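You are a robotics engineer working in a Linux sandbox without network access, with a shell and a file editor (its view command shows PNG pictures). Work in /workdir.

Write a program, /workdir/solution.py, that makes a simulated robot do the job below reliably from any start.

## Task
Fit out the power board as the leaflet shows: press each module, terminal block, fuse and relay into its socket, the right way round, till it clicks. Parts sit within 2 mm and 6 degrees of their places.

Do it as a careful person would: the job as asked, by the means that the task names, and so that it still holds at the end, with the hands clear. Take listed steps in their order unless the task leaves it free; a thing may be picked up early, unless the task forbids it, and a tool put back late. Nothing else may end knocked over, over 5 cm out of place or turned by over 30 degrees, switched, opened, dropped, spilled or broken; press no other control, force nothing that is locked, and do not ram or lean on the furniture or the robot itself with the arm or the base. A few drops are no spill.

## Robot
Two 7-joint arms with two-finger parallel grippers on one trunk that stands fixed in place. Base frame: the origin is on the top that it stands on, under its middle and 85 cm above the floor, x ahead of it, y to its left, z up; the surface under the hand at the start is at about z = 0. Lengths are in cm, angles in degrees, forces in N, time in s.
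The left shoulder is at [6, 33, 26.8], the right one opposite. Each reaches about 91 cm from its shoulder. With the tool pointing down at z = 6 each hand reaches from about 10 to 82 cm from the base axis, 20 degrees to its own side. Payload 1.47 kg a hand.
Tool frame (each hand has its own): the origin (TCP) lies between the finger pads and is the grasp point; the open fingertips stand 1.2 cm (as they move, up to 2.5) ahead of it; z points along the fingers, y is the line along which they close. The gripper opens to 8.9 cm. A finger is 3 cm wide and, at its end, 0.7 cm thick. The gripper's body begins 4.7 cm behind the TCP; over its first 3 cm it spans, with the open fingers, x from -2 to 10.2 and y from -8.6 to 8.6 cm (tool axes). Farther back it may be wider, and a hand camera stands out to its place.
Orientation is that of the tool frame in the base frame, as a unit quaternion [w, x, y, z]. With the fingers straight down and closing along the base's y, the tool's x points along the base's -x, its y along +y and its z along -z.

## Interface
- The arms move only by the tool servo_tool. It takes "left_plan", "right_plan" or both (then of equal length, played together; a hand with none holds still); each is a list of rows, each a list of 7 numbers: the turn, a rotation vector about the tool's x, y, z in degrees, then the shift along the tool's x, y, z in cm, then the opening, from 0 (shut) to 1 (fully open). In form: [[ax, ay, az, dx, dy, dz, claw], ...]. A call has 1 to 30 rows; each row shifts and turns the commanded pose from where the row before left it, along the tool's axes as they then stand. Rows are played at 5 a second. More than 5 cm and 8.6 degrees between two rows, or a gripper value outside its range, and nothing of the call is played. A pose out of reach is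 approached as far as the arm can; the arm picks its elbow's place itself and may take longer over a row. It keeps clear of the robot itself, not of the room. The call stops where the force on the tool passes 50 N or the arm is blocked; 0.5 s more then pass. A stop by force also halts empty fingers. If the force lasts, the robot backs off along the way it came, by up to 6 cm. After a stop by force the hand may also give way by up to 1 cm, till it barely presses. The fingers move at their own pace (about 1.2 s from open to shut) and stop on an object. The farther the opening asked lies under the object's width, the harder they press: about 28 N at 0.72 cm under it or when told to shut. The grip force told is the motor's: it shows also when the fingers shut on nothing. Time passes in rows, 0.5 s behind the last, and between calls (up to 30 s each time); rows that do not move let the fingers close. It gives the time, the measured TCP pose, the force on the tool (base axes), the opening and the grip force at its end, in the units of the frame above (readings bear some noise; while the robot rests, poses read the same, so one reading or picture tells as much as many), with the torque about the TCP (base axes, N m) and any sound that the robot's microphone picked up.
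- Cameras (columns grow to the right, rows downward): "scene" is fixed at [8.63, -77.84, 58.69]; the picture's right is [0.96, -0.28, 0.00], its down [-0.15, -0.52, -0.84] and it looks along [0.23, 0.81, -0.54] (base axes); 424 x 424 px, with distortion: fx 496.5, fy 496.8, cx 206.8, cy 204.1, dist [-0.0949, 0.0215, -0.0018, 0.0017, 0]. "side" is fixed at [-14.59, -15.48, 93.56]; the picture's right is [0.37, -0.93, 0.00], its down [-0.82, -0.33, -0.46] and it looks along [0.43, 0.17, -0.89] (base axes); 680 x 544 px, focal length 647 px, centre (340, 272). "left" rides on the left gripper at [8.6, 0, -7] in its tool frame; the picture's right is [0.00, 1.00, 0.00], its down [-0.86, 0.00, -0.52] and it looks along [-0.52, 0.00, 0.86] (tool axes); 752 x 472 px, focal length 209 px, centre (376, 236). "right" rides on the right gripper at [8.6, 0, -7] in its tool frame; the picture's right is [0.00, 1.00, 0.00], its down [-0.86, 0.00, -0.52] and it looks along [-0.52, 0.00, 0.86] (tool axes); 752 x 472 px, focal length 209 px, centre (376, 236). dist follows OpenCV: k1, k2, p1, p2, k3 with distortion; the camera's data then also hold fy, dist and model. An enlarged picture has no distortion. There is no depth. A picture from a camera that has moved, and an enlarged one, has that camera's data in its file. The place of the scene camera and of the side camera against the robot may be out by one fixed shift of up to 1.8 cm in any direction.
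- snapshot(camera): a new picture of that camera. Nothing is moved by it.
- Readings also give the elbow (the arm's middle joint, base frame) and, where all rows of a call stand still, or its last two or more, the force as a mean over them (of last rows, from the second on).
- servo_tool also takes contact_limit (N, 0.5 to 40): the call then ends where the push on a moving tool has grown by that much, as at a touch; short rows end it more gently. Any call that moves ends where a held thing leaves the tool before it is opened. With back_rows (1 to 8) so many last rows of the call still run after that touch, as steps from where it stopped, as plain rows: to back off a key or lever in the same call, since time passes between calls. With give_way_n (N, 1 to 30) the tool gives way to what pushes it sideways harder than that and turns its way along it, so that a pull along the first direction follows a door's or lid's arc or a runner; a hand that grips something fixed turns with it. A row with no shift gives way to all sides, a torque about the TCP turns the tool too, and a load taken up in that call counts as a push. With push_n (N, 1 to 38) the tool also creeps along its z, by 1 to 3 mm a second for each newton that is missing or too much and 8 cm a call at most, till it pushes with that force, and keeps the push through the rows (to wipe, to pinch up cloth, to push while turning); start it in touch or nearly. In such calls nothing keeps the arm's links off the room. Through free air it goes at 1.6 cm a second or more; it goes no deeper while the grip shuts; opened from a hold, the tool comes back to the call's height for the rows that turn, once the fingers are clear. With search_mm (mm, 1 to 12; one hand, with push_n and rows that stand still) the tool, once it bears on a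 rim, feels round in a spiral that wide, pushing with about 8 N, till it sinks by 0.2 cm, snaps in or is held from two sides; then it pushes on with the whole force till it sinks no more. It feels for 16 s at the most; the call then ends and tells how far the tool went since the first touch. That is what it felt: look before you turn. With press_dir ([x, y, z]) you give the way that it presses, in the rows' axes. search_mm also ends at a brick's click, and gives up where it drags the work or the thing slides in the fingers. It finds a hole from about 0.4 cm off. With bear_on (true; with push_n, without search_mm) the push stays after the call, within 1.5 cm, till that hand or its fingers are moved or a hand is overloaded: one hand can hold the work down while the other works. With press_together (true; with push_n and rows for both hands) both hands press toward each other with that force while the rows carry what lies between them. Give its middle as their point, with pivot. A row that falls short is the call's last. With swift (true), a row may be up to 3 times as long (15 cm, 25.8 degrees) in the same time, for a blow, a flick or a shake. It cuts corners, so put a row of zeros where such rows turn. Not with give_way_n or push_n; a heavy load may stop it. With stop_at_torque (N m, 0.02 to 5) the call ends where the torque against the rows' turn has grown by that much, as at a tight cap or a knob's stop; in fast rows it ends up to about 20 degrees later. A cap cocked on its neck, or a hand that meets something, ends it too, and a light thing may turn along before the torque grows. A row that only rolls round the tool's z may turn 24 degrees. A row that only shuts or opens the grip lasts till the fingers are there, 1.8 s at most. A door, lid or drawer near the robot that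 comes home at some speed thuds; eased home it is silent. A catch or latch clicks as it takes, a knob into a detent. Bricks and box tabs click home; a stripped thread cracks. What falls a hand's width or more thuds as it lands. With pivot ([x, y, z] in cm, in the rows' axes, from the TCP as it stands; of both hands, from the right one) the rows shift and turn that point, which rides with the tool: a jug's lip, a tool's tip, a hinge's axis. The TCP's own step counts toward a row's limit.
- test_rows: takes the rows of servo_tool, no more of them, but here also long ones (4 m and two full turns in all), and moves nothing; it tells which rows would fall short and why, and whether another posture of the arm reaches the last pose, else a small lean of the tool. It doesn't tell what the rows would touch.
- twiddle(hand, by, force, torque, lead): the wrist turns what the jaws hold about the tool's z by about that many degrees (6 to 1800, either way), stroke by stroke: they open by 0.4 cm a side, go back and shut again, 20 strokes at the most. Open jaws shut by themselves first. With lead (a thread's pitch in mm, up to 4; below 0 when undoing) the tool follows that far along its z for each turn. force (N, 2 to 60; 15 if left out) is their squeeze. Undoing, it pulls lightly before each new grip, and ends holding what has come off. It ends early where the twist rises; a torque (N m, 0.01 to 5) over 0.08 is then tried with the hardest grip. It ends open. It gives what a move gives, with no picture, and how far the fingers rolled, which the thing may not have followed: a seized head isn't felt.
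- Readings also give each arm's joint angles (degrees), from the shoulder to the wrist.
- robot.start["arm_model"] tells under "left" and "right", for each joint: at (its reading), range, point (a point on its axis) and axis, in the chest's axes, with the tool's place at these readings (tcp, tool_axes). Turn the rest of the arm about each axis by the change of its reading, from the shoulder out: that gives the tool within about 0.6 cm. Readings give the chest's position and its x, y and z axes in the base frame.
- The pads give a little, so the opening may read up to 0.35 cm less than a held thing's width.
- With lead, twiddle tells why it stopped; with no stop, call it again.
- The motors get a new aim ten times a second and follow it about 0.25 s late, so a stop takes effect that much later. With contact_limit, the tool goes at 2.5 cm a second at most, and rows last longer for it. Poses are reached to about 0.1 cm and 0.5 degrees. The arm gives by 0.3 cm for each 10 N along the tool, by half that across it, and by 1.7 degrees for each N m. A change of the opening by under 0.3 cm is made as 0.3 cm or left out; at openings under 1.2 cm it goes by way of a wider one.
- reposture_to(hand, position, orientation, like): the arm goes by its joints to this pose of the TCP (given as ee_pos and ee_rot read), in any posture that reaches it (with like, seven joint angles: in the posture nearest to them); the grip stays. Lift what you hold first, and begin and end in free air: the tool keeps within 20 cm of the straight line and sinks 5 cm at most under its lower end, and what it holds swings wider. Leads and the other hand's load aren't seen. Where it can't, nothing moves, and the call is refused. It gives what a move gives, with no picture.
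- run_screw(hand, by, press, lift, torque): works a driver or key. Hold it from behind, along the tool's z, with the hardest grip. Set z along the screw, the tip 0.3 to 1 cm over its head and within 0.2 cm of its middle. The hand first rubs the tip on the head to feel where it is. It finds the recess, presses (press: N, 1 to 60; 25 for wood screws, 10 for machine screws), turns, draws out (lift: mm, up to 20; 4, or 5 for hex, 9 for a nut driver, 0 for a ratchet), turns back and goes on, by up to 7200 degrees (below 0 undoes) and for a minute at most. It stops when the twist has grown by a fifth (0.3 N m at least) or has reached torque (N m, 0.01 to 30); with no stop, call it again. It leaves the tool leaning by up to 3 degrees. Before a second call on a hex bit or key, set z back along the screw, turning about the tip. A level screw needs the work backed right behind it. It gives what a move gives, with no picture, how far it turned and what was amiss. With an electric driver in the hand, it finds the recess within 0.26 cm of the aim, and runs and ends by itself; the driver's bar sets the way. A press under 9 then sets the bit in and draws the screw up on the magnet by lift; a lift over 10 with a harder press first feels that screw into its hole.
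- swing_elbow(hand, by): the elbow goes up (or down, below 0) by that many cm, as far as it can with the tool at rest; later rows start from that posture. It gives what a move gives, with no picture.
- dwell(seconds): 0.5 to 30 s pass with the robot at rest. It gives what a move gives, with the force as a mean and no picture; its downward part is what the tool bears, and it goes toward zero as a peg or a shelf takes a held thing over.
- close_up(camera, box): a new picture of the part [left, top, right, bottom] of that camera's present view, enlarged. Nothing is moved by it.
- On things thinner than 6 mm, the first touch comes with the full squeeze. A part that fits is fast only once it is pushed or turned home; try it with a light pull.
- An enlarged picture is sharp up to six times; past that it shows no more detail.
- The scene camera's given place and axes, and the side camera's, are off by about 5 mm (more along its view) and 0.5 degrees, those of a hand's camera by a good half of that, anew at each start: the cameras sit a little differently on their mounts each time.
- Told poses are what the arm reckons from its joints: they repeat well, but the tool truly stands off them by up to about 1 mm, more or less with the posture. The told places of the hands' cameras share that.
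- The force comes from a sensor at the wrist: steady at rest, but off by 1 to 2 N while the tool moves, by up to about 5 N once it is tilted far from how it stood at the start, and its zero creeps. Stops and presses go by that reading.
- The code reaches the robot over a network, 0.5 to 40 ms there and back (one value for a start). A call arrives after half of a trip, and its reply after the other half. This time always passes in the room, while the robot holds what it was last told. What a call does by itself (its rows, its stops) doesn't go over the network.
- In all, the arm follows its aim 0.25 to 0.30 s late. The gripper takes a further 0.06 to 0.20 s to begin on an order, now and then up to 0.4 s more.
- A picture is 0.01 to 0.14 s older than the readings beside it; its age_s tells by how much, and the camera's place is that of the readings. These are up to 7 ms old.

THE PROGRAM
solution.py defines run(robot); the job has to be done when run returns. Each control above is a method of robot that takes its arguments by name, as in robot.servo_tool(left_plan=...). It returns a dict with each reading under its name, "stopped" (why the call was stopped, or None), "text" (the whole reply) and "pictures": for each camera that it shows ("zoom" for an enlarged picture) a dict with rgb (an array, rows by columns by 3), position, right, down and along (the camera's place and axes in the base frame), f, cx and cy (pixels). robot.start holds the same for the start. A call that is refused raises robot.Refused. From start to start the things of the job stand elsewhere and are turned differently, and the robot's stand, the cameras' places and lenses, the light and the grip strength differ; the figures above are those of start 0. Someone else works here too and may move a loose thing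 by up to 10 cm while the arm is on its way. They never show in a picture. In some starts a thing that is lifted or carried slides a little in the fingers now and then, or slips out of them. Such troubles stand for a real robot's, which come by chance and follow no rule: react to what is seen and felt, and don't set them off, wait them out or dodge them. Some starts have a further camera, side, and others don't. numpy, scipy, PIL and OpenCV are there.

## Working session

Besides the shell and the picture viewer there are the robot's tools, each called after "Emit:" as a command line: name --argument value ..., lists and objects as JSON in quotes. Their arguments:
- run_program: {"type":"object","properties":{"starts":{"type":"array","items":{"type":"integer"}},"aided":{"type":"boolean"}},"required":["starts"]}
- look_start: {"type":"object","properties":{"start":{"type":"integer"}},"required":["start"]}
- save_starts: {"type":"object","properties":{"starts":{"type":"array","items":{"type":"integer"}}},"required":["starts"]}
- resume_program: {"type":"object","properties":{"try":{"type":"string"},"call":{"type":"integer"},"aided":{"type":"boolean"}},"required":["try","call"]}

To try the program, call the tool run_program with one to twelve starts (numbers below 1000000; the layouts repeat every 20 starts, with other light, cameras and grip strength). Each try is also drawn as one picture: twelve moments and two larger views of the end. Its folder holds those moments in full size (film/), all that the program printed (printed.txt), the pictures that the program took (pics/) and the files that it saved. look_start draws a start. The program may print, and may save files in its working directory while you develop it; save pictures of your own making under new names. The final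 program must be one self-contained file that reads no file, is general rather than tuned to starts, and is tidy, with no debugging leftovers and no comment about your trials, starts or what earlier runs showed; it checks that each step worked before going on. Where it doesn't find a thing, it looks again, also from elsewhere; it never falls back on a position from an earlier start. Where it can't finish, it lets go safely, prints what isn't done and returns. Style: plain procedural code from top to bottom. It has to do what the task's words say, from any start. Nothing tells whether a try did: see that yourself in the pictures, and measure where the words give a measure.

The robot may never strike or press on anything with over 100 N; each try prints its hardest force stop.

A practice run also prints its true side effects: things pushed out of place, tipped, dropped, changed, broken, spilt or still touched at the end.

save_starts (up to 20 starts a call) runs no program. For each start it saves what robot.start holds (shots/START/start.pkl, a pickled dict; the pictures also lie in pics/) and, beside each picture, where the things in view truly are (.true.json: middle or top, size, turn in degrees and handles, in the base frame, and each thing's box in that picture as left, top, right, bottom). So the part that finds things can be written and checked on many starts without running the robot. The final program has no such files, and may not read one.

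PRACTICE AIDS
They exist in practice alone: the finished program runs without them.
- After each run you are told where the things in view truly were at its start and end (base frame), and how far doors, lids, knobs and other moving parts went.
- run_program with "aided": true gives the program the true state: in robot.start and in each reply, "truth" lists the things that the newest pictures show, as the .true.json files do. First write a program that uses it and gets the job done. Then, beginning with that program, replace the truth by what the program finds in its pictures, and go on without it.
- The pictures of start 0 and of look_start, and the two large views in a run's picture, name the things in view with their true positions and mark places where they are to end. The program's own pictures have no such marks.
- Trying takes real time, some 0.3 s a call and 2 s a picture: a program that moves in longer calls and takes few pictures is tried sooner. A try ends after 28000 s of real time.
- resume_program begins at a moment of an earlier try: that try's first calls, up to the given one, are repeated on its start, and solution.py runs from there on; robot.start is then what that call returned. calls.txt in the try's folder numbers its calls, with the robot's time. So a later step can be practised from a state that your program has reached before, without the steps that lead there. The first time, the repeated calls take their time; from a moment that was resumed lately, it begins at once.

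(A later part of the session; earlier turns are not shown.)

```bash
cd /workdir && cat src/a_head.py src/b_models.py src/b_models2.py
```

```text
"""Fits out the power board in the leaflet's order: modules, terminal blocks, fuses, relays.

Lengths are in cm and angles in degrees. A pose is a 4 x 4 matrix.
"""
import functools
import itertools
from types import SimpleNamespace as Record

import cv2
import numpy as np
from scipy.ndimage import minimum_filter1d
from scipy.optimize import least_squares
from scipy.spatial import ConvexHull
from scipy.spatial.transform import Rotation


# ---------------------------------------------------------------- poses

def pose(rot=np.eye(3), pos=(0, 0, 0)):
    T = np.eye(4)
    T[:3, :3], T[:3, 3] = rot, pos
    return T


def shift(x=0.0, y=0.0, z=0.0):
    return pose(pos=(x, y, z))


def turn(x=0.0, y=0.0, z=0.0):
    return pose(Rotation.from_rotvec([x, y, z], degrees=True).as_matrix())


def inverse(T):
    return pose(T[:3, :3].T, -T[:3, :3].T @ T[:3, 3])


def carry(T, points):
    return np.asarray(points, float) @ T[:3, :3].T + T[:3, 3]


def turn_vector(rot):
    return Rotation.from_matrix(rot).as_rotvec(degrees=True)


def unit(v):
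    return v / (np.linalg.norm(v, axis=-1, keepdims=True) + 1e-12)


def apart(A, B):
    """Distance and angle between two poses."""
    return np.linalg.norm(A[:3, 3] - B[:3, 3]), np.linalg.norm(turn_vector(A[:3, :3].T @ B[:3, :3]))


# ---------------------------------------------------------------- what the kit looks like

PAINTS = {"bench": (120, 120, 120), "black": (30, 30, 30), "hole": (5, 5, 5), "white": (220, 220, 220), "metal": (150, 150, 150),
          "print": (90, 90, 90), "gold": (124, 86, 30), "yellow": (170, 115, 12), "red": (175, 22, 14), "blue": (28, 55, 126),
          "purple": (60, 36, 84), "green": (45, 130, 50), "pcb green": (18, 75, 35)}
PAINT_INDEX = {name: k for k, name in enumerate(PAINTS)}


def edge_colour(inner, outer):
    """The direction in colour space along which an edge between two paints is looked for."""
    change = np.subtract(PAINTS[inner], PAINTS[outer], dtype=float)
    brightness = 0.3
    if "print" in (inner, outer) or (outer == "bench" and inner not in ("black", "white", "hole", "metal")):
        brightness = 0.0
    return unit(change - (1 - brightness) * change.mean())


EDGE_COLOUR = np.array([[edge_colour(inner, outer) for outer in PAINTS] for inner in PAINTS])


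def block(xs, ys, zs, paint, bevel=0.0, edges=True):
    """A box; a single number stands for a span to both sides of zero."""
    spans = [sorted(span) if np.ndim(span) else (-span, span) for span in (xs, ys, zs)]
    return Record(low=[s[0] for s in spans], high=[s[1] for s in spans], paint=paint, bevel=bevel, edges=edges)


def about(middle, half):
    return middle - half, middle + half


def build_model(blocks, spacing=0.12):
    """The boxes as arrays, with points spread along their edges."""
    model = Record(low=np.array([b.low for b in blocks], float), high=np.array([b.high for b in blocks], float),
                   paint=np.array([PAINT_INDEX[b.paint] for b in blocks]), bevel=np.array([b.bevel for b in blocks]))
    rows = []
    for k, b in enumerate(blocks):
        size = model.high[k] - model.low[k]
        for axis, side1, side2 in itertools.product(range(3), (0, 1), (0, 1)):
            count = int((size[axis] - 2 * b.bevel) / spacing) if b.edges else 0
            face1, face2 = np.eye(3)[(axis + 1) % 3], np.eye(3)[(axis + 2) % 3]
            for n in range(count):
                along = (b.bevel + (n + 0.5) / count * (size[axis] - 2 * b.bevel)) * np.eye(3)[axis]
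                point = model.low[k] + along + size * (side1 * face1 + side2 * face2)
                rows.append([*point, *face1 * (2 * side1 - 1), *face2 * (2 * side2 - 1), k])
    rows = np.array(rows).reshape(-1, 10)
    model.edge = Record(point=rows[:, :3], face1=rows[:, 3:6], face2=rows[:, 6:9], box=rows[:, 9].astype(int))
    return model


# The board's frame: origin in the middle of its top face, x toward the relays, y toward the red fuse.
# A part's frame: origin in the middle of the face that comes to rest on its socket, axes as the board's once fitted.
RELAY_SEATS = [(3.4, 6.6, 1.3), (3.4, 1.6, 1.3)]
FUSE_SEATS = {"red": (-0.8, 7.0, 0.9), "blue": (-0.8, 3.8, 0.9), "yellow": (-0.8, 0.6, 0.9)}
TERMINAL_SEATS = {2: (-4.4, 5.6, 0.8), 4: (-4.4, -1.2, 0.8)}
DRIVER_SEAT, CONTROLLER_SEAT = (3.2, -3.0, 0.85), (1.4, -7.2, 0.85)


def board_blocks():
    blocks = [block(5.89, 9.19, (-0.16, 0), "pcb green"), block(about(-0.6, 0.3), about(-3.4, 0.39), (0, 0.12), "black")]
    for x, y, top in RELAY_SEATS:
        blocks += [block(about(x, 1.49), about(y, 1.49), (0, top), "black"),
                   block((x - 1.458, x - 1.268), about(y, 1.31), (top, top + 0.003), "white"),
                   block((x - 1.5, x - 1.49), about(y, 1.31), (0.76, 1.19), "white")]
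    for colour, (x, y, top) in FUSE_SEATS.items():
        blocks += [block(about(x, 0.445), about(y, 1.09), (0, top - 0.01), "black"),
                   block((x - 1.157, x - 0.543), about(y, 1.105), (0, 0.004), colour)]
    for poles, (x, y, top) in TERMINAL_SEATS.items():
        blocks += [block(about(x, 0.57), about(y, 0.254 * poles + 0.17), (0, top), "green"),
                   block(about(x, 0.373), about(y, 0.254 * poles - 0.026), (top, top + 0.003), "hole")]
    for (x, y, top), length, row in ((DRIVER_SEAT, 1.1, 0.635), (CONTROLLER_SEAT, 1.99, 0.762)):
        blocks += [block(about(x, length), about(y + row, 0.21), (0, top), "yellow"),
                   block(about(x, length), about(y - row, 0.21), (0, top), "black")]
    return blocks


def pin_rows(count, row):
    blocks = []
    for y, paint in ((row, "yellow"), (-row, "black")):
        blocks.append(block(0.127 * count, about(y, 0.125), (0, 0.25), paint))
        blocks += [block(about(0.254 * (k - (count - 1) / 2), 0.032), about(y, 0.032), (-0.6, 0), "gold") for k in range(count)]
    return blocks


def controller_blocks():
    return [block(2.07, 0.905, (0.25, 0.41), "blue"), block(1.91, (0.625, 0.906), (0.41, 0.414), "yellow"),
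            block((1.265, 2.15), 0.38, (0.41, 0.79), "metal", 0.05),
            block(about(-0.3, 0.36), 0.36, (0.41, 0.525), "black")] + pin_rows(15, 0.762)


def driver_blocks():
    return [block(1.185, 0.785, (0.25, 0.41), "purple"), block(1.025, (0.5, 0.786), (0.41, 0.414), "yellow"),
            block(0.455, 0.45, (0.5, 1.4), "metal"),
            block(about(-0.85, 0.14), 0.14, (0.41, 0.53), "metal", edges=False)] + pin_rows(8, 0.635)


def terminal_blocks(poles):
    half = 0.254 * poles
    blocks = [block(0.75, half + 0.06, (0, 1.2), "green", 0.05), block(0.355, half - 0.045, (-0.69, 0), "green"),
              block(0.275, half - 0.125, (-0.8, -0.69), "green")]
    for y in 0.508 * np.arange(poles) + 0.254 - half:
        blocks += [block((-0.753, -0.75), about(y, 0.17), (0.3, 0.8), "black"),
                   block(about(-0.3, 0.17), about(y, 0.17), (1.2, 1.21), "metal", edges=False),
                   block(about(-0.3, 0.035), about(y, 0.16), (1.21, 1.215), "black")]
    return blocks


def fuse_blocks(colour):
    blocks = [block(0.2, 0.915, (0, 1.04), colour, 0.03), block(0.253, 0.948, (1.04, 1.235), colour, 0.03),
              block(0.16, 0.28, (1.235, 1.238), "print", edges=False)]
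    for side in (1, -1):
        blocks += [block(0.04, (side * 0.2, side * 0.73), (-0.65, 0), "metal"),
                   block(0.08, about(side * 0.68, 0.09), (1.235, 1.238), "metal")]
    return blocks


def relay_blocks():
    return [block(1.39, 1.39, (0, 2.49), "black", 0.1), block((-1.27, -0.79), 1.215, (2.49, 2.493), "white"),
            block((-1.393, -1.39), 1.215, (0.19, 0.67), "white"), block((-0.35, 0.65), 1.05, (2.49, 2.492), "print", edges=False),
            block(about(0.85, 0.04), 0.325, (-1.1, 0), "gold"), block(about(-0.9, 0.325), 0.04, (-1.1, 0), "gold"),
            block(0.325, about(0.9, 0.04), (-1.1, 0), "gold"), block(0.325, about(-0.9, 0.04), (-1.1, 0), "gold")]


BOARD = build_model(board_blocks(), 0.2)
```

```bash
cd /workdir && cat src/c_fit.py src/d_arm.py
```

```text
# ---------------------------------------------------------------- fitting a model's edges to pictures

def project(view, points):
    """Pixel positions and depths of points given in the base frame."""
    q = (points - view.eye[:3, 3]) @ view.eye[:3, :3]
    depth = np.maximum(q[..., 2], 1e-3)
    return view.centre + view.f * q[..., :2] / depth[..., None], depth


def rays(view, pixels):
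    flat = (np.asarray(pixels, float) - view.centre) / view.f
    return np.concatenate([flat, np.ones(flat.shape[:-1] + (1,))], -1) @ view.eye[:3, :3].T


def sample(image, pixels):
    grid = np.asarray(pixels, np.float32)
    return cv2.remap(image, grid[..., 0], grid[..., 1], cv2.INTER_LINEAR, borderMode=cv2.BORDER_REPLICATE)


def first_hit(model, origins, directions):
    """For each ray the first box that it meets (-1 for none) and how far along the ray that is."""
    slope = (1 / np.where(abs(directions) < 1e-9, 1e-9, directions)).astype(np.float32)
    origins = np.broadcast_to(origins, directions.shape).astype(np.float32)
    near, far = np.float32(0), np.float32(1e9)
    for axis in range(3):
        a = (model.low[:, axis].astype(np.float32) - origins[:, axis, None]) * slope[:, axis, None]
        b = (model.high[:, axis].astype(np.float32) - origins[:, axis, None]) * slope[:, axis, None]
        near, far = np.maximum(near, np.minimum(a, b)), np.minimum(far, np.maximum(a, b))
    near = np.where(near <= far, near, np.inf)
    reach = near.min(1)
    return np.where(np.isfinite(reach), near.argmin(1), -1), reach


def hidden(view, points):
    """Which points lie outside the picture, or behind something known to stand in its way."""
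    pixels, depth = project(view, points)
    height, width = view.image.shape[:2]
    out = (depth < 1) | (pixels < 3).any(-1) | (pixels[..., 0] > width - 4) | (pixels[..., 1] > height - 4)
    for model, T in view.blockers:
        eye = carry(inverse(T), view.eye[:3, 3])
        out |= first_hit(model, eye, carry(inverse(T), points) - eye)[1] < 0.998
    return out


def silhouette(model, eye):
    """The points on the model's edges where, seen from eye, one paint borders on another."""
    edge = model.edge
    sight = eye - edge.point
    index = np.nonzero(((sight * edge.face1).sum(1) > 0) != ((sight * edge.face2).sum(1) > 0))[0]
    point, corner, box = edge.point[index], edge.face1[index] + edge.face2[index], edge.box[index]
    along = np.cross(edge.face1[index], edge.face2[index])
    outward = unit(np.cross(along, sight[index]))
    outward *= np.sign((outward * corner).sum(1))[:, None]
    inside, _ = first_hit(model, eye, point - 0.008 * outward - eye)
    outside, _ = first_hit(model, eye, point + 0.02 * outward - eye)
    inner, outer = model.paint[box], np.where(outside < 0, PAINT_INDEX["bench"], model.paint[outside])
    keep = (inside == box) & EDGE_COLOUR[inner, outer].any(1)
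    point = point + model.bevel[box, None] * (outward - corner)
    return point[keep], along[keep], outward[keep], inner[keep], outer[keep]


def outline(model, T, view):
    """The model's edge points in a view, and the change of colour to expect across each."""
    found = silhouette(model, carry(inverse(T), view.eye[:3, 3]))
    shown = ~hidden(view, carry(T, found[0]))
    point, along, outward, inner, outer = (values[shown] for values in found)
    pixel = project(view, carry(T, point))[0]
    normal = unit(project(view, carry(T, point + 0.01 * along))[0] - pixel)[:, ::-1] * [1, -1]
    normal *= np.sign((normal * (project(view, carry(T, point + 0.01 * outward))[0] - pixel)).sum(1))[:, None]
    either_way = ((inner == PAINT_INDEX["metal"]) | view.shadowless) & (outer == PAINT_INDEX["bench"])
    return Record(point=point, pixel=pixel, normal=normal, change=EDGE_COLOUR[inner, outer], either_way=either_way)


def edge_profiles(view, line, reach):
    """How strongly the picture shows the expected change at each whole step across the edge points."""
    steps = np.arange(-reach - 1, reach + 2)
    across = line.pixel[:, None] + steps[None, :, None] * line.normal[:, None]
    along = (line.normal[:, ::-1] * [1, -1])[:, None] * 1.5
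    colours = sum(sample(view.image, across + k * along) for k in (-1, 0, 1)) / 3
    level = colours.mean(2)
    level = 0.5 * level.mean(1, keepdims=True) + 0.25 * (level[:, :-2] + level[:, 2:]) + 12
    change = (colours[:, :-2] - colours[:, 2:]) / level[..., None]
    profile = (change * line.change[:, None]).sum(2)
    return np.where(line.either_way[:, None], np.maximum(profile, 0.9 * abs(change.mean(2))), profile)


def nearest_peaks(profile, expected, window):
    """The offset and strength of the best edge near the expected offset in each profile."""
    reach = profile.shape[1] // 2
    steps = np.arange(1 - reach, reach)
    middle = profile[:, 1:-1]
    peak = (middle >= profile[:, :-2]) & (middle > profile[:, 2:]) & (middle > 0)
    merit = np.sqrt(np.where(peak, middle, 0)) * np.exp(-0.5 * ((steps - expected[:, None]) / window) ** 2)
    rows, best = np.arange(len(profile)), merit.argmax(1)
    a, b, c = profile[rows, best], profile[rows, best + 1], profile[rows, best + 2]
    offset = steps[best] + np.clip(0.5 * (a - c) / np.minimum(a - 2 * b + c, -1e-6), -0.5, 0.5)
    return offset, np.where(merit[rows, best] > 1e-4, np.clip(b / 0.16 - 0.2, 0, 1), 0)


def fit_edges(terms, start, spread, windows=(0.12, 0.06, 0.03, 0.015), prior=None):
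    """Finds the numbers x that lay model edges on picture edges.

    Each term is (model, view, placing), where placing(x) is the model's pose as that view has it. spread says
    how far each number may stray from prior. Returns x and the share of the edges that the pictures confirm.
    """
    x, spread = np.array(start, float), np.asarray(spread, float)
    prior = x.copy() if prior is None else prior
    support = 0.0
    for window in windows:
        found = []
        for model, view, placing in terms:
            T = placing(x)
            line = outline(model, T, view)
            if len(line.point) < 4:
                continue
            scale = view.f / project(view, T[None, :3, 3])[1][0]
            width = max(window * scale, 0.9)
            slopes = np.zeros((len(line.point), len(x)))
            for k in np.nonzero(spread)[0]:
                moved = placing(x + 1e-3 * (np.arange(len(x)) == k))
                if abs(moved - T).max() > 0:
                    slopes[:, k] = ((project(view, carry(moved, line.point))[0] - line.pixel) * line.normal).sum(1) / 1e-3
            found.append((edge_profiles(view, line, int(2.5 * width) + 2), slopes, width, max(0.025 * scale, 1.2)))
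        if not found:
            return x, 0.0
        step = np.zeros(len(x))
        for narrowing in (1.0, 0.8, 0.6, 0.5):
            normal_matrix = np.diag(1 / np.maximum(spread, 1e-6) ** 2)
            pull, agreement = normal_matrix @ (prior - x), []
            for profile, slopes, width, tolerance in found:
                offset, strength = nearest_peaks(profile, slopes @ step, width * narrowing)
                miss = offset - slopes @ step
                weight = 0.5 * strength / (1 + (miss / (width * narrowing)) ** 2) ** 2 / width
                normal_matrix += slopes.T @ (slopes * weight[:, None])
                pull += slopes.T @ (weight * offset)
                agreement.append(strength * np.exp(-0.5 * (miss / tolerance) ** 2))
            step = np.linalg.solve(normal_matrix, pull)
        x += step
        support = np.concatenate(agreement).mean()
    return x, support


def nudged(T, x, frame):
    """T shifted by x[:3] along the axes of frame and turned by x[3:] about them."""
    return frame @ shift(*x[:3]) @ turn(*x[3:]) @ inverse(frame) @ T


def fit_pose(model, T, views, spread, windows=(0.12, 0.08, 0.05, 0.03, 0.015), frame=None, prior=None):
    frame = shift(*T[:3, 3]) if frame is None else frame
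    x, support = fit_edges([(model, view, lambda x: nudged(T, x, frame)) for view in views], np.zeros(6), spread, windows, prior)
    return nudged(T, x, frame), support


# ---------------------------------------------------------------- the arms' geometry

DOWN = turn(y=180)
UPPER_ARM, FOREARM, WRIST_TO_TOOL = np.array([5.25, 0, 29.3]), np.array([-7.75, 0, 34.25]), np.array([-7.6, 0, 24.67])
JOINT_LOW = np.array([-175, -116, -175, -3, -175, -95, -175.0])
JOINT_HIGH = np.array([175, 118, 175, 181, 175, 178, 175.0])


def about_y(angles):
    c, s, o = np.cos(np.radians(angles)), np.sin(np.radians(angles)), np.zeros(np.shape(angles))
    return np.stack([c, o, s, o, o + 1, o, -s, o, c], -1).reshape(np.shape(angles) + (3, 3))


def about_z(angles):
    c, s, o = np.cos(np.radians(angles)), np.sin(np.radians(angles)), np.zeros(np.shape(angles))
    return np.stack([c, -s, o, s, c, o, o, o, o + 1], -1).reshape(np.shape(angles) + (3, 3))


def arctan(y, x):
    return np.degrees(np.arctan2(y, x))


def link_frames(arm, postures):
    """Axes and origins of the seven links for each posture; the last pair is the tool's."""
    q = np.atleast_2d(postures) * arm.signs
    axes = [about_z(q[:, 0])]
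    for k in range(1, 7):
        axes.append(axes[-1] @ (about_y if k % 2 else about_z)(q[:, k]))
    axes[6] = axes[6] * [-1, -1, 1]
    shoulder = np.broadcast_to(arm.shoulder, (len(q), 3))
    elbow = shoulder + axes[2] @ UPPER_ARM
    wrist = elbow + axes[3] @ FOREARM
    return axes, [shoulder, shoulder, elbow, elbow, wrist, wrist, wrist + axes[5] @ WRIST_TO_TOOL]


def tool_at(arm, posture):
    axes, origins = link_frames(arm, posture)
    return pose(axes[6][0], origins[6][0])


def true_tool(arm, told, joints, zero):
    """Where the tool stands if each joint is off its reading by zero."""
    return tool_at(arm, joints + zero) @ inverse(tool_at(arm, joints)) @ told


def postures_for(arm, T, last_joint=np.arange(-172, 173, 4.0)):
    """All postures that put the tool at T, solved in closed form for each setting of the last joint."""
    hand_axes = (T[:3, :3] * [-1, -1, 1]) @ about_z(-last_joint)
    wrist = T[:3, 3] - arm.shoulder - hand_axes @ WRIST_TO_TOOL
    upper, fore = np.linalg.norm(UPPER_ARM), np.linalg.norm(FOREARM)
    bend = ((wrist ** 2).sum(1) - upper ** 2 - fore ** 2) / (2 * upper * fore)
    elbow = np.degrees(np.arccos(np.clip(bend, -1, 1))) + arctan(*UPPER_ARM[::2]) - arctan(*FOREARM[::2])
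    lean = arctan(*(UPPER_ARM + about_y(elbow) @ FOREARM).T[::2])
    line, hinge = unit(wrist), hand_axes[:, :, 1]
    along = (line * hinge).sum(1)
    swivel = -along / (np.tan(np.radians(elbow - lean)) * np.sqrt(1 - along ** 2) + 1e-9)
    across = unit(hinge - along[:, None] * line)
    possible = (abs(bend) < 0.97) & (abs(swivel) < 1)
    found = []
    for way in (1, -1):
        side = swivel[:, None] * across + way * np.sqrt(np.maximum(1 - swivel ** 2, 0))[:, None] * np.cross(line, across)
        A = np.stack([side, np.cross(line, side), line], -1) @ about_y(-lean)
        B = (A @ about_y(elbow)).transpose(0, 2, 1) @ hand_axes
        for sign in (1, -1):
            found.append(np.stack([arctan(sign * A[:, 1, 2], sign * A[:, 0, 2]), sign * arctan(np.hypot(A[:, 0, 2], A[:, 1, 2]), A[:, 2, 2]),
                                   arctan(sign * A[:, 2, 1], -sign * A[:, 2, 0]), elbow, arctan(-B[:, 0, 1], B[:, 1, 1]),
                                   arctan(-B[:, 2, 0], B[:, 2, 2]), last_joint], 1)[possible])
    found = np.concatenate(found) * arm.signs
    return found[((found > JOINT_LOW + 4) & (found < JOINT_HIGH - 4)).all(1)]
```

```bash
cd /workdir && cat src/e_space.py
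```

```text
# ---------------------------------------------------------------- what must not be bumped

TABLE, MAT_TOP, FOAM_TOP = -2.08, -1.18, -0.18
WIDEST = 8.89
LOOSE_PARTS_HEIGHT = 4.8


def solids_of(blocks, T=np.eye(4)):
    """Rounded boxes, one in a row: axes, middle, half sizes of the core, and the radius around the core."""
    return placed(T, np.array([[*np.eye(3).ravel(), *np.add(b.high, b.low) / 2,
                                *np.maximum(np.subtract(b.high, b.low) / 2 - b.bevel, 0), b.bevel] for b in blocks]))


def placed(T, solids):
    axes = T[:3, :3] @ solids[:, :9].reshape(-1, 3, 3)
    return np.c_[axes.reshape(-1, 9), carry(T, solids[:, 9:12]), solids[:, 12:]]


def balls_of(blocks, spacing):
    """Balls (x, y, z, radius) spread over the surfaces of rounded boxes."""
    balls = []
    for row in solids_of(blocks):
        counts = np.ceil(2 * row[12:15] / spacing).astype(int) + 1
        grid = np.array(list(itertools.product(*(np.linspace(-1, 1, n) for n in counts))))
        grid = grid[abs(grid).max(1) == 1]
        balls.append(np.c_[row[9:12] + grid * row[12:15], np.full(len(grid), row[15])])
    return np.concatenate(balls)


def as_solids(balls):
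    return np.c_[np.tile(np.eye(3).ravel(), (len(balls), 1)), balls[:, :3], np.zeros((len(balls), 3)), balls[:, 3]]


def moved(T, balls):
    return np.c_[carry(T, balls[:, :3]), balls[:, 3]]


def gaps(balls, solids, within=4.0):
    """How far each ball is from the nearest solid, as long as that is less than within."""
    def distances(points, some):
        axes = some[:, :9].reshape(-1, 3, 3)
        local = (points @ axes.transpose(1, 0, 2).reshape(3, -1)).reshape(len(points), -1, 3)
        out = abs(local - np.einsum("nj,njk->nk", some[:, 9:12], axes)) - some[:, 12:15]
        x, y, z = np.maximum(out, 0).transpose(2, 0, 1)
        return np.sqrt(x * x + y * y + z * z) + np.minimum(np.maximum(np.maximum(out[..., 0], out[..., 1]), out[..., 2]), 0) - some[:, 15]

    flat = balls.reshape(-1, 4)
    middle = (flat[:, :3].min(0) + flat[:, :3].max(0)) / 2
    spread = (np.linalg.norm(flat[:, :3] - middle, axis=1) + flat[:, 3]).max()
    near = solids[distances(middle[None], solids)[0] < spread + within]
    if not len(near):
        return np.full(balls.shape[:-1], within)
    return np.minimum(distances(flat[:, :3], near).min(1) - flat[:, 3], within).reshape(balls.shape[:-1])


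def fingertip(opening):
    """How far the fingertips stand ahead of the tool's origin."""
    return np.sqrt(5.5 ** 2 - (opening / 2 - 0.9) ** 2) - 2.97


def finger_blocks(opening):
    tip, blocks = fingertip(opening), []
    for side in (1, -1):
        inner = side * opening / 2
        blocks += [block(1.6, (inner, inner + side * 0.72), (tip - 4.3, tip), "black"),
                   block(0.9, (inner + side * 0.5, inner + side * 1.4), (tip - 4.3, tip - 0.65), "black")]
    return blocks


def palm_blocks(opening):
    tip = fingertip(opening)
    blocks = [block(2.7, 5.2, (-8, -4.4), "white", 1.0), block(3.6, 5.3, (-15, -7), "white", 1.5), block((-5.3, -3), 1.8, (-15, -8.3), "black")]
    for side in (1, -1):
        inner = side * opening / 2
        blocks += [block(1.55, (inner, inner + side * 2.2), (tip - 7.2, tip - 3.7), "black", 0.4),
                   block(1.2, (inner + side, inner + side * 4.9), (-8, tip - 5.3), "black", 0.6)]
    return blocks


CAMERA_BLOCKS = [block((6.3, 10.2), 2.3, (-10.7, -6.7), "black", 0.5), block((3, 7.5), 1.0, (-13.5, -9), "black", 1.0)]
LINK_BALLS = np.array([  # link, place in its frame, radius
    (0, 0, 0, -22, 5), (0, 0, 0, -16, 5), (0, 0, 0, -10, 5), (0, 0, 0, -5, 5.5), (0, 0, 0, 0, 6), (1, 0, 6.5, 0, 6), (1, 0, 5, 8, 5.5),
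    (1, 0, 1, 15, 5), (2, -4, 0, -9, 5), (2, 0, 3, 0, 5.5), (3, 0, -4, 0, 5.5), (3, -4, -3, 6, 5), (3, -7.75, 0, 12, 4.5),
    (3, -7.75, 0, 19, 4.5), (4, 0, -3, -9, 4.5), (4, 0, -6, -4, 4.3), (4, 0, -6, 0, 4.3), (5, 0, 1.5, 0, 4.3), (5, -4, 0, 0, 4.5),
    (5, -7.6, 0, 1, 4.5), (5, -7.6, 0, 6, 4.3), (6, 0, 2, -11.5, 4), (6, 0, -2, -11.5, 4), (6, 0, 2.7, -6.5, 3), (6, 0, -2.7, -6.5, 3),
    (6, 8.3, 0, -8.7, 3), (6, -4, 0, -11, 2.5), (6, 0, 0, -0.5, 2.8)])
LINKS = LINK_BALLS[:, 0].astype(int)
MAY_MEET = (LINKS[:, None] - LINKS[None, :] >= 3) & ((LINKS[None, :] < 2) | (LINKS[:, None] == 6))


@functools.lru_cache(maxsize=None)
def hand_shape(opening):
    fingers, rest = finger_blocks(opening), palm_blocks(opening) + CAMERA_BLOCKS
    return Record(solids=solids_of(fingers + rest), body=balls_of(rest, 1.6), coarse=balls_of(fingers + rest, 4.4), tips=balls_of(fingers, 0.55),
                  model=build_model(fingers + palm_blocks(opening), 99))


def arm_balls(arm, postures):
    axes, origins = link_frames(arm, postures)
    mirror = np.array([1, arm.signs[0], 1])
    centres = np.stack([origins[link] + axes[link] @ (mirror * row[1:4]) for link, row in zip(LINKS, LINK_BALLS)], 1)
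    return np.concatenate([centres, np.broadcast_to(LINK_BALLS[:, 4:], centres.shape[:2] + (1,))], -1)


def arm_solids(arm, posture, opening):
    """An arm as an obstacle for the other one, with the berth that the robot itself wants between them."""
    links = as_solids(arm_balls(arm, posture)[0][LINKS < 6] + [0, 0, 0, 1.2])
    return np.concatenate([links, placed(tool_at(arm, posture), hand_shape(round(opening, 1)).solids)])


def arm_gaps(arm, postures, solids):
    """For each posture how far the arm stays from the solids and from itself."""
    balls = arm_balls(arm, postures)
    a, b = np.nonzero(MAY_MEET)
    own = np.linalg.norm(balls[:, a, :3] - balls[:, b, :3], axis=-1) - balls[:, a, 3] - balls[:, b, 3]
    return np.minimum(gaps(balls[:, (LINKS > 0) & (LINKS < 6)], solids).min(1), own.min(1))


def stand_solids(arms):
    """The post between the arms, and the flanges under them."""
    blocks = [block(4.7, 4.7, (-5, 14.7), None, 4.7), block((-10, 8), 3.2, (10, 13.5), None)]
    post = solids_of([block(2.4, 2.4, (-3, 80), None, 2.4)], shift(z=12) @ turn(y=-12))
    flanges = [solids_of([block(6.1, 2.6, (0, 1.2), None)], shift(*arm.shoulder[:2]) @ turn(z=angle))
               for arm in arms for angle in range(0, 180, 45)]
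    columns = [solids_of([block(4.7, 4.7, (-5, 19), None, 4.7)], shift(*arm.shoulder[:2])) for arm in arms]
    return np.concatenate([solids_of(blocks), post] + flanges + columns)


def berth_solids(arms):
    """The room about the post and under the shoulders that the robot keeps its hands out of."""
    about_shoulder = [(x, 0, 6.15, 7.25) for x in (-1.75, 0, 1.75)] + [(x, 0, z, 6.5) for x in (-1, 1) for z in (11, 14, 17, 20)]
    return as_solids(np.concatenate([[(0, 0, 4.1, 5.6)]] + [np.add(about_shoulder, [*arm.shoulder[:2], 0, 0]) for arm in arms]))


def unseen_bench_solids(start):
    """Until the board is found, all that the bench may hold: low things, the leaflet, and a wall a little beyond the hands."""
    wall = max(start["left_ee_pos"][0], start["right_ee_pos"][0], 44) + 8
    return solids_of([block(150, 150, (-9, 15), None), block((36, 150), 150, (-9, 22), None), block((wall, 150), 150, (-9, 120), None)])


def bench_solids(site, board):
    """The table and what is set up on it about the site (mat, fuse foam, leaflet, bench tools, drawers, shelf), and the board in its brackets."""
    blocks = [block(150, 150, (TABLE - 9, TABLE), None), block(9.1, 25, (TABLE - 9, MAT_TOP), None),
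              block(about(-4.8, 0.8), about(17.8, 6.3), (TABLE, FOAM_TOP), None),
              block((-7, 4.5), (36, 42), (TABLE, 2.2), None), block((-1.4, 3.6), (36.4, 42), (0, 4.1), None),
              block((-7, 4.5), (42, 51), (TABLE, 5), None), block((-15, 50), (51, 100), (TABLE, 12), None),
              block((29, 70), 150, (TABLE, 120), None), block((19, 70), (35, 150), (TABLE, 120), None)]
    leaflet = solids_of([block((0, 15), (-21.5, 23.5), (0, 30.2), None)], site @ shift(10.3, 0, TABLE) @ turn(y=26))
    mounted = [block(6.0, 9.3, (TABLE, 0), None), block(6.3, 9.65, (TABLE, -0.85), None), block((-5.0, -3.6), (-7.4, -5.0), (0, 1.2), None)]
    for x, y in itertools.product((1, -1), repeat=2):
        mounted += [block((x * 4.5, x * 6.72), (y * 7.9, y * 10.07), (TABLE, -0.42), None), block((x * 5, x * 5.8), (y * 8.3, y * 9.1), (0, 0.25), None)]
    mounted += [b for b in board_blocks() if b.high[2] - b.low[2] > 0.5]
    return np.concatenate([solids_of(blocks, site), leaflet, solids_of(mounted, board)])
```

```bash
cd /workdir && cat src/f_move.py
```

```text
# ---------------------------------------------------------------- moving

NOMINAL_MOUNT = shift(8.6, 0, -7.03) @ turn(y=-31.165) @ turn(z=90)
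REST = np.array([10, -42, -42, 129, -27, 87, 0.0])
TRAVEL_GAP = 1.5
OUT_OF_REACH = "out of reach"
LIGHT_PRESS, TRIAL_PRESS, HARDEST_PRESS = 4, 18, 32
CLICKS = ("snap", "click")


class Setback(Exception):
    """A step did not work out; the part is looked for and tried again."""


def set_up(robot):
    """The record of all that is known about the robot and the bench."""
    cell = Record(robot=robot, now=robot.start, arms=[], site=None, board=None, board_lost=True, bench=unseen_bench_solids(robot.start),
                  parts=parts_list(), loose=[], failed=[], random=np.random.default_rng(0))
    for name, side in (("right", -1), ("left", 1)):
        model = robot.start["arm_model"][name]
        arm = Record(name=name, side=side, shoulder=np.add(model["point"][1], robot.start["chest position"]),
                     signs=np.array([round(model["axis"][0][2]), 1] * 4)[:7], opening=WIDEST, asked=WIDEST, load=None,
                     mount=NOMINAL_MOUNT, zero=np.zeros(7), white=np.ones(3))
        arm.aim, arm.at_rest = reckoned(cell, arm), arm_solids(arm, REST, WIDEST)
        arm.eye_bias = told_tool(robot.start["pictures"][name])[:3, 3] - arm.aim[:3, 3]
        cell.arms.append(arm)
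    cell.arms[0].other, cell.arms[1].other = cell.arms[::-1]
    cell.stand, cell.berth = stand_solids(cell.arms), berth_solids(cell.arms)
    return cell


def reading(cell, arm, name):
    return np.array(cell.now[f"{arm.name}_{name}"], float)


def reckoned(cell, arm):
    """The tool's pose as the arm reckons it."""
    w, x, y, z = reading(cell, arm, "ee_rot")
    return pose(Rotation.from_quat([x, y, z, w]).as_matrix(), reading(cell, arm, "ee_pos"))


def tool(cell, arm):
    return true_tool(arm, reckoned(cell, arm), reading(cell, arm, "joint angles"), arm.zero)


def aim(cell, arm):
    """Where the tool was last sent."""
    return tool(cell, arm) @ inverse(reckoned(cell, arm)) @ arm.aim


def told_tool(picture):
    """The tool's pose that goes with the place told for a hand camera."""
    axes = Rotation.from_matrix(np.array([picture["right"], picture["down"], picture["along"]]).T).as_matrix()
    return pose(axes, picture["position"]) @ inverse(NOMINAL_MOUNT)


def note_loss(cell, arm):
    if "left the tool" in (cell.now["stopped"] or ""):
        arm.load = None


def glide(cell, arm, goal, step=4.0, **options):
    """Takes the tool straight to goal. Returns why it stopped short, or None."""
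    start, goal = arm.aim, reckoned(cell, arm) @ inverse(tool(cell, arm)) @ goal
    way, twist = goal[:3, 3] - start[:3, 3], turn_vector(start[:3, :3].T @ goal[:3, :3])
    count = int(np.clip(np.ceil(max(np.linalg.norm(way) / step, np.linalg.norm(twist) / 8)), 1, 30))
    rows = [[*twist / count, *way / count @ (start @ turn(*twist * k / count))[:3, :3], arm.asked / WIDEST] for k in range(count)]
    cell.now = cell.robot.servo_tool(**{arm.name + "_plan": np.array(rows).tolist()}, **options)
    stopped = cell.now["stopped"] or (OUT_OF_REACH if OUT_OF_REACH in cell.now["text"] else None)
    arm.aim = reckoned(cell, arm) if stopped else goal
    note_loss(cell, arm)
    if stopped and "on the row's line" in stopped:
        share = np.clip((arm.aim[:3, 3] - start[:3, 3]) @ way / (way @ way + 1e-9), 0, 1)
        arm.aim = shift(*way * share) @ start @ turn(*twist * share)
    if apart(arm.aim, reckoned(cell, arm))[0] > 0.3 and np.linalg.norm(reading(cell, arm, "wrist_force")) < 3:
        arm.aim = reckoned(cell, arm)
    return stopped


def move(cell, arm, goal, step=4.0, **options):
    stopped = glide(cell, arm, goal, step, **options)
    if stopped:
        raise Setback(f"the {arm.name} hand did not get where it was sent: {stopped}")


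def set_fingers(cell, arm, opening):
    """Opens or shuts the fingers and returns the width at which they came to rest."""
    arm.asked = float(np.clip(opening, 0, WIDEST))
    cell.now = cell.robot.servo_tool(**{arm.name + "_plan": [[0, 0, 0, 0, 0, 0, arm.asked / WIDEST]]})
    arm.opening = max(float(reading(cell, arm, "opening")), 0.0)
    return arm.opening


def press(cell, arm, force, unloaded, lowest):
    """Pushes down step by step up to a force, giving way to the sides, till it clicks or the tool is at the height lowest."""
    for _ in range(20):
        felt = reading(cell, arm, "wrist_force") - unloaded
        if felt[2] > force or tool(cell, arm)[2, 3] < lowest:
            return False
        move(cell, arm, shift(*np.clip(0.02 * felt[:2], -0.12, 0.12), -np.clip(0.035 * (force - felt[2]), 0.06, 0.15)) @ aim(cell, arm))
        if any(sound in cell.now["text"].partition("heard:")[2] for sound in CLICKS):
            return True
    return False


def settle(cell, seconds=0.5):
    cell.now = cell.robot.dwell(seconds=seconds)


def fixed_solids(cell):
    return np.concatenate([cell.bench] + [placed(cell.board @ part.seat, part.kind.solids) for part in cell.parts if part.fitted])


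def surroundings(cell, arm, with_other=True):
    """The solids that a travelling arm has to stay clear of."""
    solids = [fixed_solids(cell), cell.stand, solids_of([block(150, 150, (-9, LOOSE_PARTS_HEIGHT), None)])]
    if with_other:
        solids.append(arm_solids(arm.other, reading(cell, arm.other, "joint angles"), arm.other.opening))
        solids.append(as_solids(moved(tool(cell, arm.other), load_balls(arm.other))))
    return np.concatenate(solids)


def load_balls(arm):
    """A ball around what the hand holds, in the tool's frame."""
    if arm.load is None:
        return np.zeros((1, 4))
    return np.array([[*carry(arm.load.in_hand, arm.load.kind.middle), arm.load.kind.radius]])


def travel_balls(arm):
    return np.concatenate([hand_shape(round(arm.opening, 1)).coarse, load_balls(arm)])


def awkwardness(arm, postures):
    """Counts against an elbow that is low, folded or stretched, a wrist turned over and joints near their ends."""
    elbow_height = link_frames(arm, postures)[1][2][:, 2] - arm.shoulder[2]
    spare = np.minimum(postures - JOINT_LOW, JOINT_HIGH - postures)
    return (0.25 * np.maximum(0, 24 - elbow_height) + 0.15 * np.maximum(0, 22 - spare).sum(1)
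            + 0.04 * np.maximum(0, abs(postures[:, [0, 2, 4]]) - 85).sum(1)
            + 0.2 * np.maximum(0, 60 - postures[:, 3]) + np.maximum(0, postures[:, 3] - 138) * np.where(postures[:, 5] < 20, 0.5, 0.2))


def effort(arm, postures, near):
    change = abs(postures - near) * [1, 1, 1, 1, 1, 1, 0.5]
    return awkwardness(arm, postures) + 0.012 * change.sum(1) + 0.015 * change.max(1, initial=0)


def free_postures(arm, T, solids, near):
    """The postures for T that keep the arm clear, the best first, and what each costs when coming from near."""
    postures = postures_for(arm, T)
    if len(postures):
        clearance = arm_gaps(arm, postures, solids)
        postures, clearance = postures[clearance > TRAVEL_GAP], clearance[clearance > TRAVEL_GAP]
    if not len(postures):
        return np.zeros((0, 7)), np.zeros(0)
    cost = effort(arm, postures, near) + 0.6 * (4 - clearance)
    return postures[cost.argsort()], np.sort(cost)


def way_gap(arm, start, end, solids, ceiling=np.inf):
    """The least clearance while the joints go straight from start to end; none if the tool rises over the ceiling."""
    postures = np.linspace(start, end, int(abs(end - start).sum() / 12) + 3)
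    axes, origins = link_frames(arm, postures)
    if origins[6][:, 2].max() > ceiling:
        return -1.0
    balls = travel_balls(arm)
    centres = origins[6][:, None] + balls[:, :3] @ axes[6].transpose(0, 2, 1)
    swept = np.concatenate([centres, np.broadcast_to(balls[:, 3:], centres.shape[:2] + (1,))], -1)
    return min(gaps(swept, solids).min(), arm_gaps(arm, postures, solids).min())


def find_route(cell, arm, start, end, solids):
    """Postures that lead from start to end through free air, or None. A held part is kept low."""
    needed = min(TRAVEL_GAP, way_gap(arm, start, start, solids), way_gap(arm, end, end, solids)) - 0.3
    first, last = tool_at(arm, start)[:3, 3], tool_at(arm, end)[:3, 3]
    ceiling = max(first[2], last[2]) + (5 if arm.load else 25)
    if way_gap(arm, start, end, solids, ceiling) > needed:
        return [end]
    branches = [[start]], [[end]]
    for attempt in range(400):
        share, scatter = cell.random.uniform(0.1, 0.9), min(3 + attempt / 4, 35)
        via = np.clip(start + share * (end - start) + cell.random.normal(0, scatter, 7), JOINT_LOW + 8, JOINT_HIGH - 8)
        place = first + share * (last - first) + cell.random.normal([0, 0, 2], 2 + scatter / 4)
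        on_the_line = postures_for(arm, pose(tool_at(arm, via)[:3, :3], place))
        if attempt % 4 < 3 and len(on_the_line):
            via = on_the_line[abs(on_the_line - via).sum(1).argmin()]
        if way_gap(arm, via, via, solids) < 2.5:
            continue
        links = []
        for grown in branches:
            nearest = grown[:1] + sorted(grown[1:], key=lambda branch: abs(branch[-1] - via).sum())[:2]
            links.append(next((branch for branch in nearest if way_gap(arm, branch[-1], via, solids, ceiling + attempt / 8) > needed), None))
        if all(links):
            return links[0][1:] + [via] + links[1][::-1]
        for grown, link in zip(branches, links):
            if link:
                grown.append(link + [via])
    return None


def legs(arm, start, end):
    """Postures along the straight way of the joints, so close together that the robot has no cause to choose another."""
    postures = np.linspace(start, end, 13)
    path = link_frames(arm, postures)[1][6]
    strays = np.linalg.norm(path - np.linspace(path[0], path[-1], 13), axis=1).max() > 12
    if strays or path[:, 2].min() < path[[0, -1], 2].min() - 3 or abs(end - start).max() > 150:
        return legs(arm, start, postures[6]) + legs(arm, postures[6], end)
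    return [end]


def swing(cell, arm, posture, halvings=4):
    """One leg of a journey. What the robot will not do in one go is done in halves. Returns whether the arm got there."""
    T = tool_at(arm, posture)
    x, y, z, w = Rotation.from_matrix(T[:3, :3]).as_quat().tolist()
    try:
        cell.now = cell.robot.reposture_to(hand=arm.name, position=T[:3, 3].tolist(), orientation=[w, x, y, z], like=posture.tolist())
    except cell.robot.Refused:
        if not halvings:
            return arm.load is not None and not glide(cell, arm, tool_at(arm, posture + arm.zero))
        halfway = (reading(cell, arm, "joint angles") + posture) / 2
        return swing(cell, arm, halfway, halvings - 1) and swing(cell, arm, posture, halvings - 1)
    arm.aim = reckoned(cell, arm) if cell.now["stopped"] else T
    note_loss(cell, arm)
    if cell.now["stopped"]:
        raise Setback(f"the {arm.name} arm was stopped on its way: {cell.now['stopped']}")
    return True


def travel(cell, arm, posture, solids):
    """Takes the arm to a posture through free air. Returns whether it got there."""
    route = find_route(cell, arm, reading(cell, arm, "joint angles"), posture, solids)
    return route is not None and all(swing(cell, arm, leg) for via in route for leg in legs(arm, reading(cell, arm, "joint angles"), via))


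def visit(cell, arm, poses, near=None, worst=40.0, gap=0.3):
    """Travels to the handiest of the poses that leave the hand this gap, in a posture no more awkward than worst. Returns whether it got there."""
    solids, options, tried = surroundings(cell, arm), [], []
    for T in poses:
        if gaps(moved(T, travel_balls(arm)), solids).min() > gap:
            postures, costs = free_postures(arm, T, solids, reading(cell, arm, "joint angles") if near is None else near)
            options += [(cost, q) for cost, q, awkward in zip(costs, postures, awkwardness(arm, postures)) if awkward < worst]
    for _, posture in sorted(options, key=lambda option: option[0]):
        if len(tried) < 5 and all(abs(posture - earlier).max() > 25 for earlier in tried):
            tried.append(posture)
            if travel(cell, arm, posture - arm.zero, solids):
                return True
    return False


def parked(cell, arm):
    return abs(reading(cell, arm, "joint angles") - REST).max() < 4


def park(cell, arm):
    """Takes a hand out of the way, up and to its own side."""
    if not parked(cell, arm) and not any(travel(cell, arm, REST, surroundings(cell, arm)) for _ in range(3)):
        raise Setback(f"the {arm.name} arm finds no way to its resting place")


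# ---------------------------------------------------------------- looking

def look(cell, arm, target, half):
    """A picture by the hand's camera that shows at least half cm to each side of target."""
    wide = cell.robot.start["pictures"][arm.name]
    size = np.array(wide["rgb"].shape[1::-1], float)
    pixel, depth = project(Record(eye=tool(cell, arm) @ arm.mount, f=wide["f"], centre=size / 2), np.asarray(target, float))
    reach = size / 2 / np.clip(size[1] / 2 * depth / (wide["f"] * half), 1.0, 6.0)
    pixel = np.clip(pixel, reach, size - reach)
    picture = cell.robot.close_up(camera=arm.name, box=[*map(float, pixel - reach), *map(float, pixel + reach)])["pictures"]["zoom"]
    joints = reading(cell, arm, "joint angles")
    T = true_tool(arm, shift(*-arm.eye_bias) @ told_tool(picture), joints, arm.zero)
    return Record(image=cv2.GaussianBlur(picture["rgb"].astype(np.float32), (0, 0), 0.8) / arm.white.astype(np.float32),
                  tool=T, joints=joints, eye=T @ arm.mount, f=picture["f"], centre=np.array([picture["cx"], picture["cy"]]) - 0.5,
                  blockers=[(hand_shape(round(arm.opening, 1)).model, T)], shadowless=False)


def viewing_poses(arm, target, bearing, slant, distance):
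    """Tool poses from which the camera sees target past the fingers, looking toward bearing at a slant from the vertical."""
    sight = (turn(z=bearing) @ turn(y=-slant))[:3, :3] @ [0, 0, -1]
    poses = []
    for yaw in range(0, 360, 30):
        upright = turn(z=yaw) @ DOWN
        x, _, z = upright[:3, :3].T @ sight
        axes = (upright @ turn(y=arctan(x, z) - np.clip(arctan(x, z), -26, 6)))[:3, :3]
        poses.append(pose(axes, target - distance * sight - axes @ arm.mount[:3, 3]))
    return poses
```

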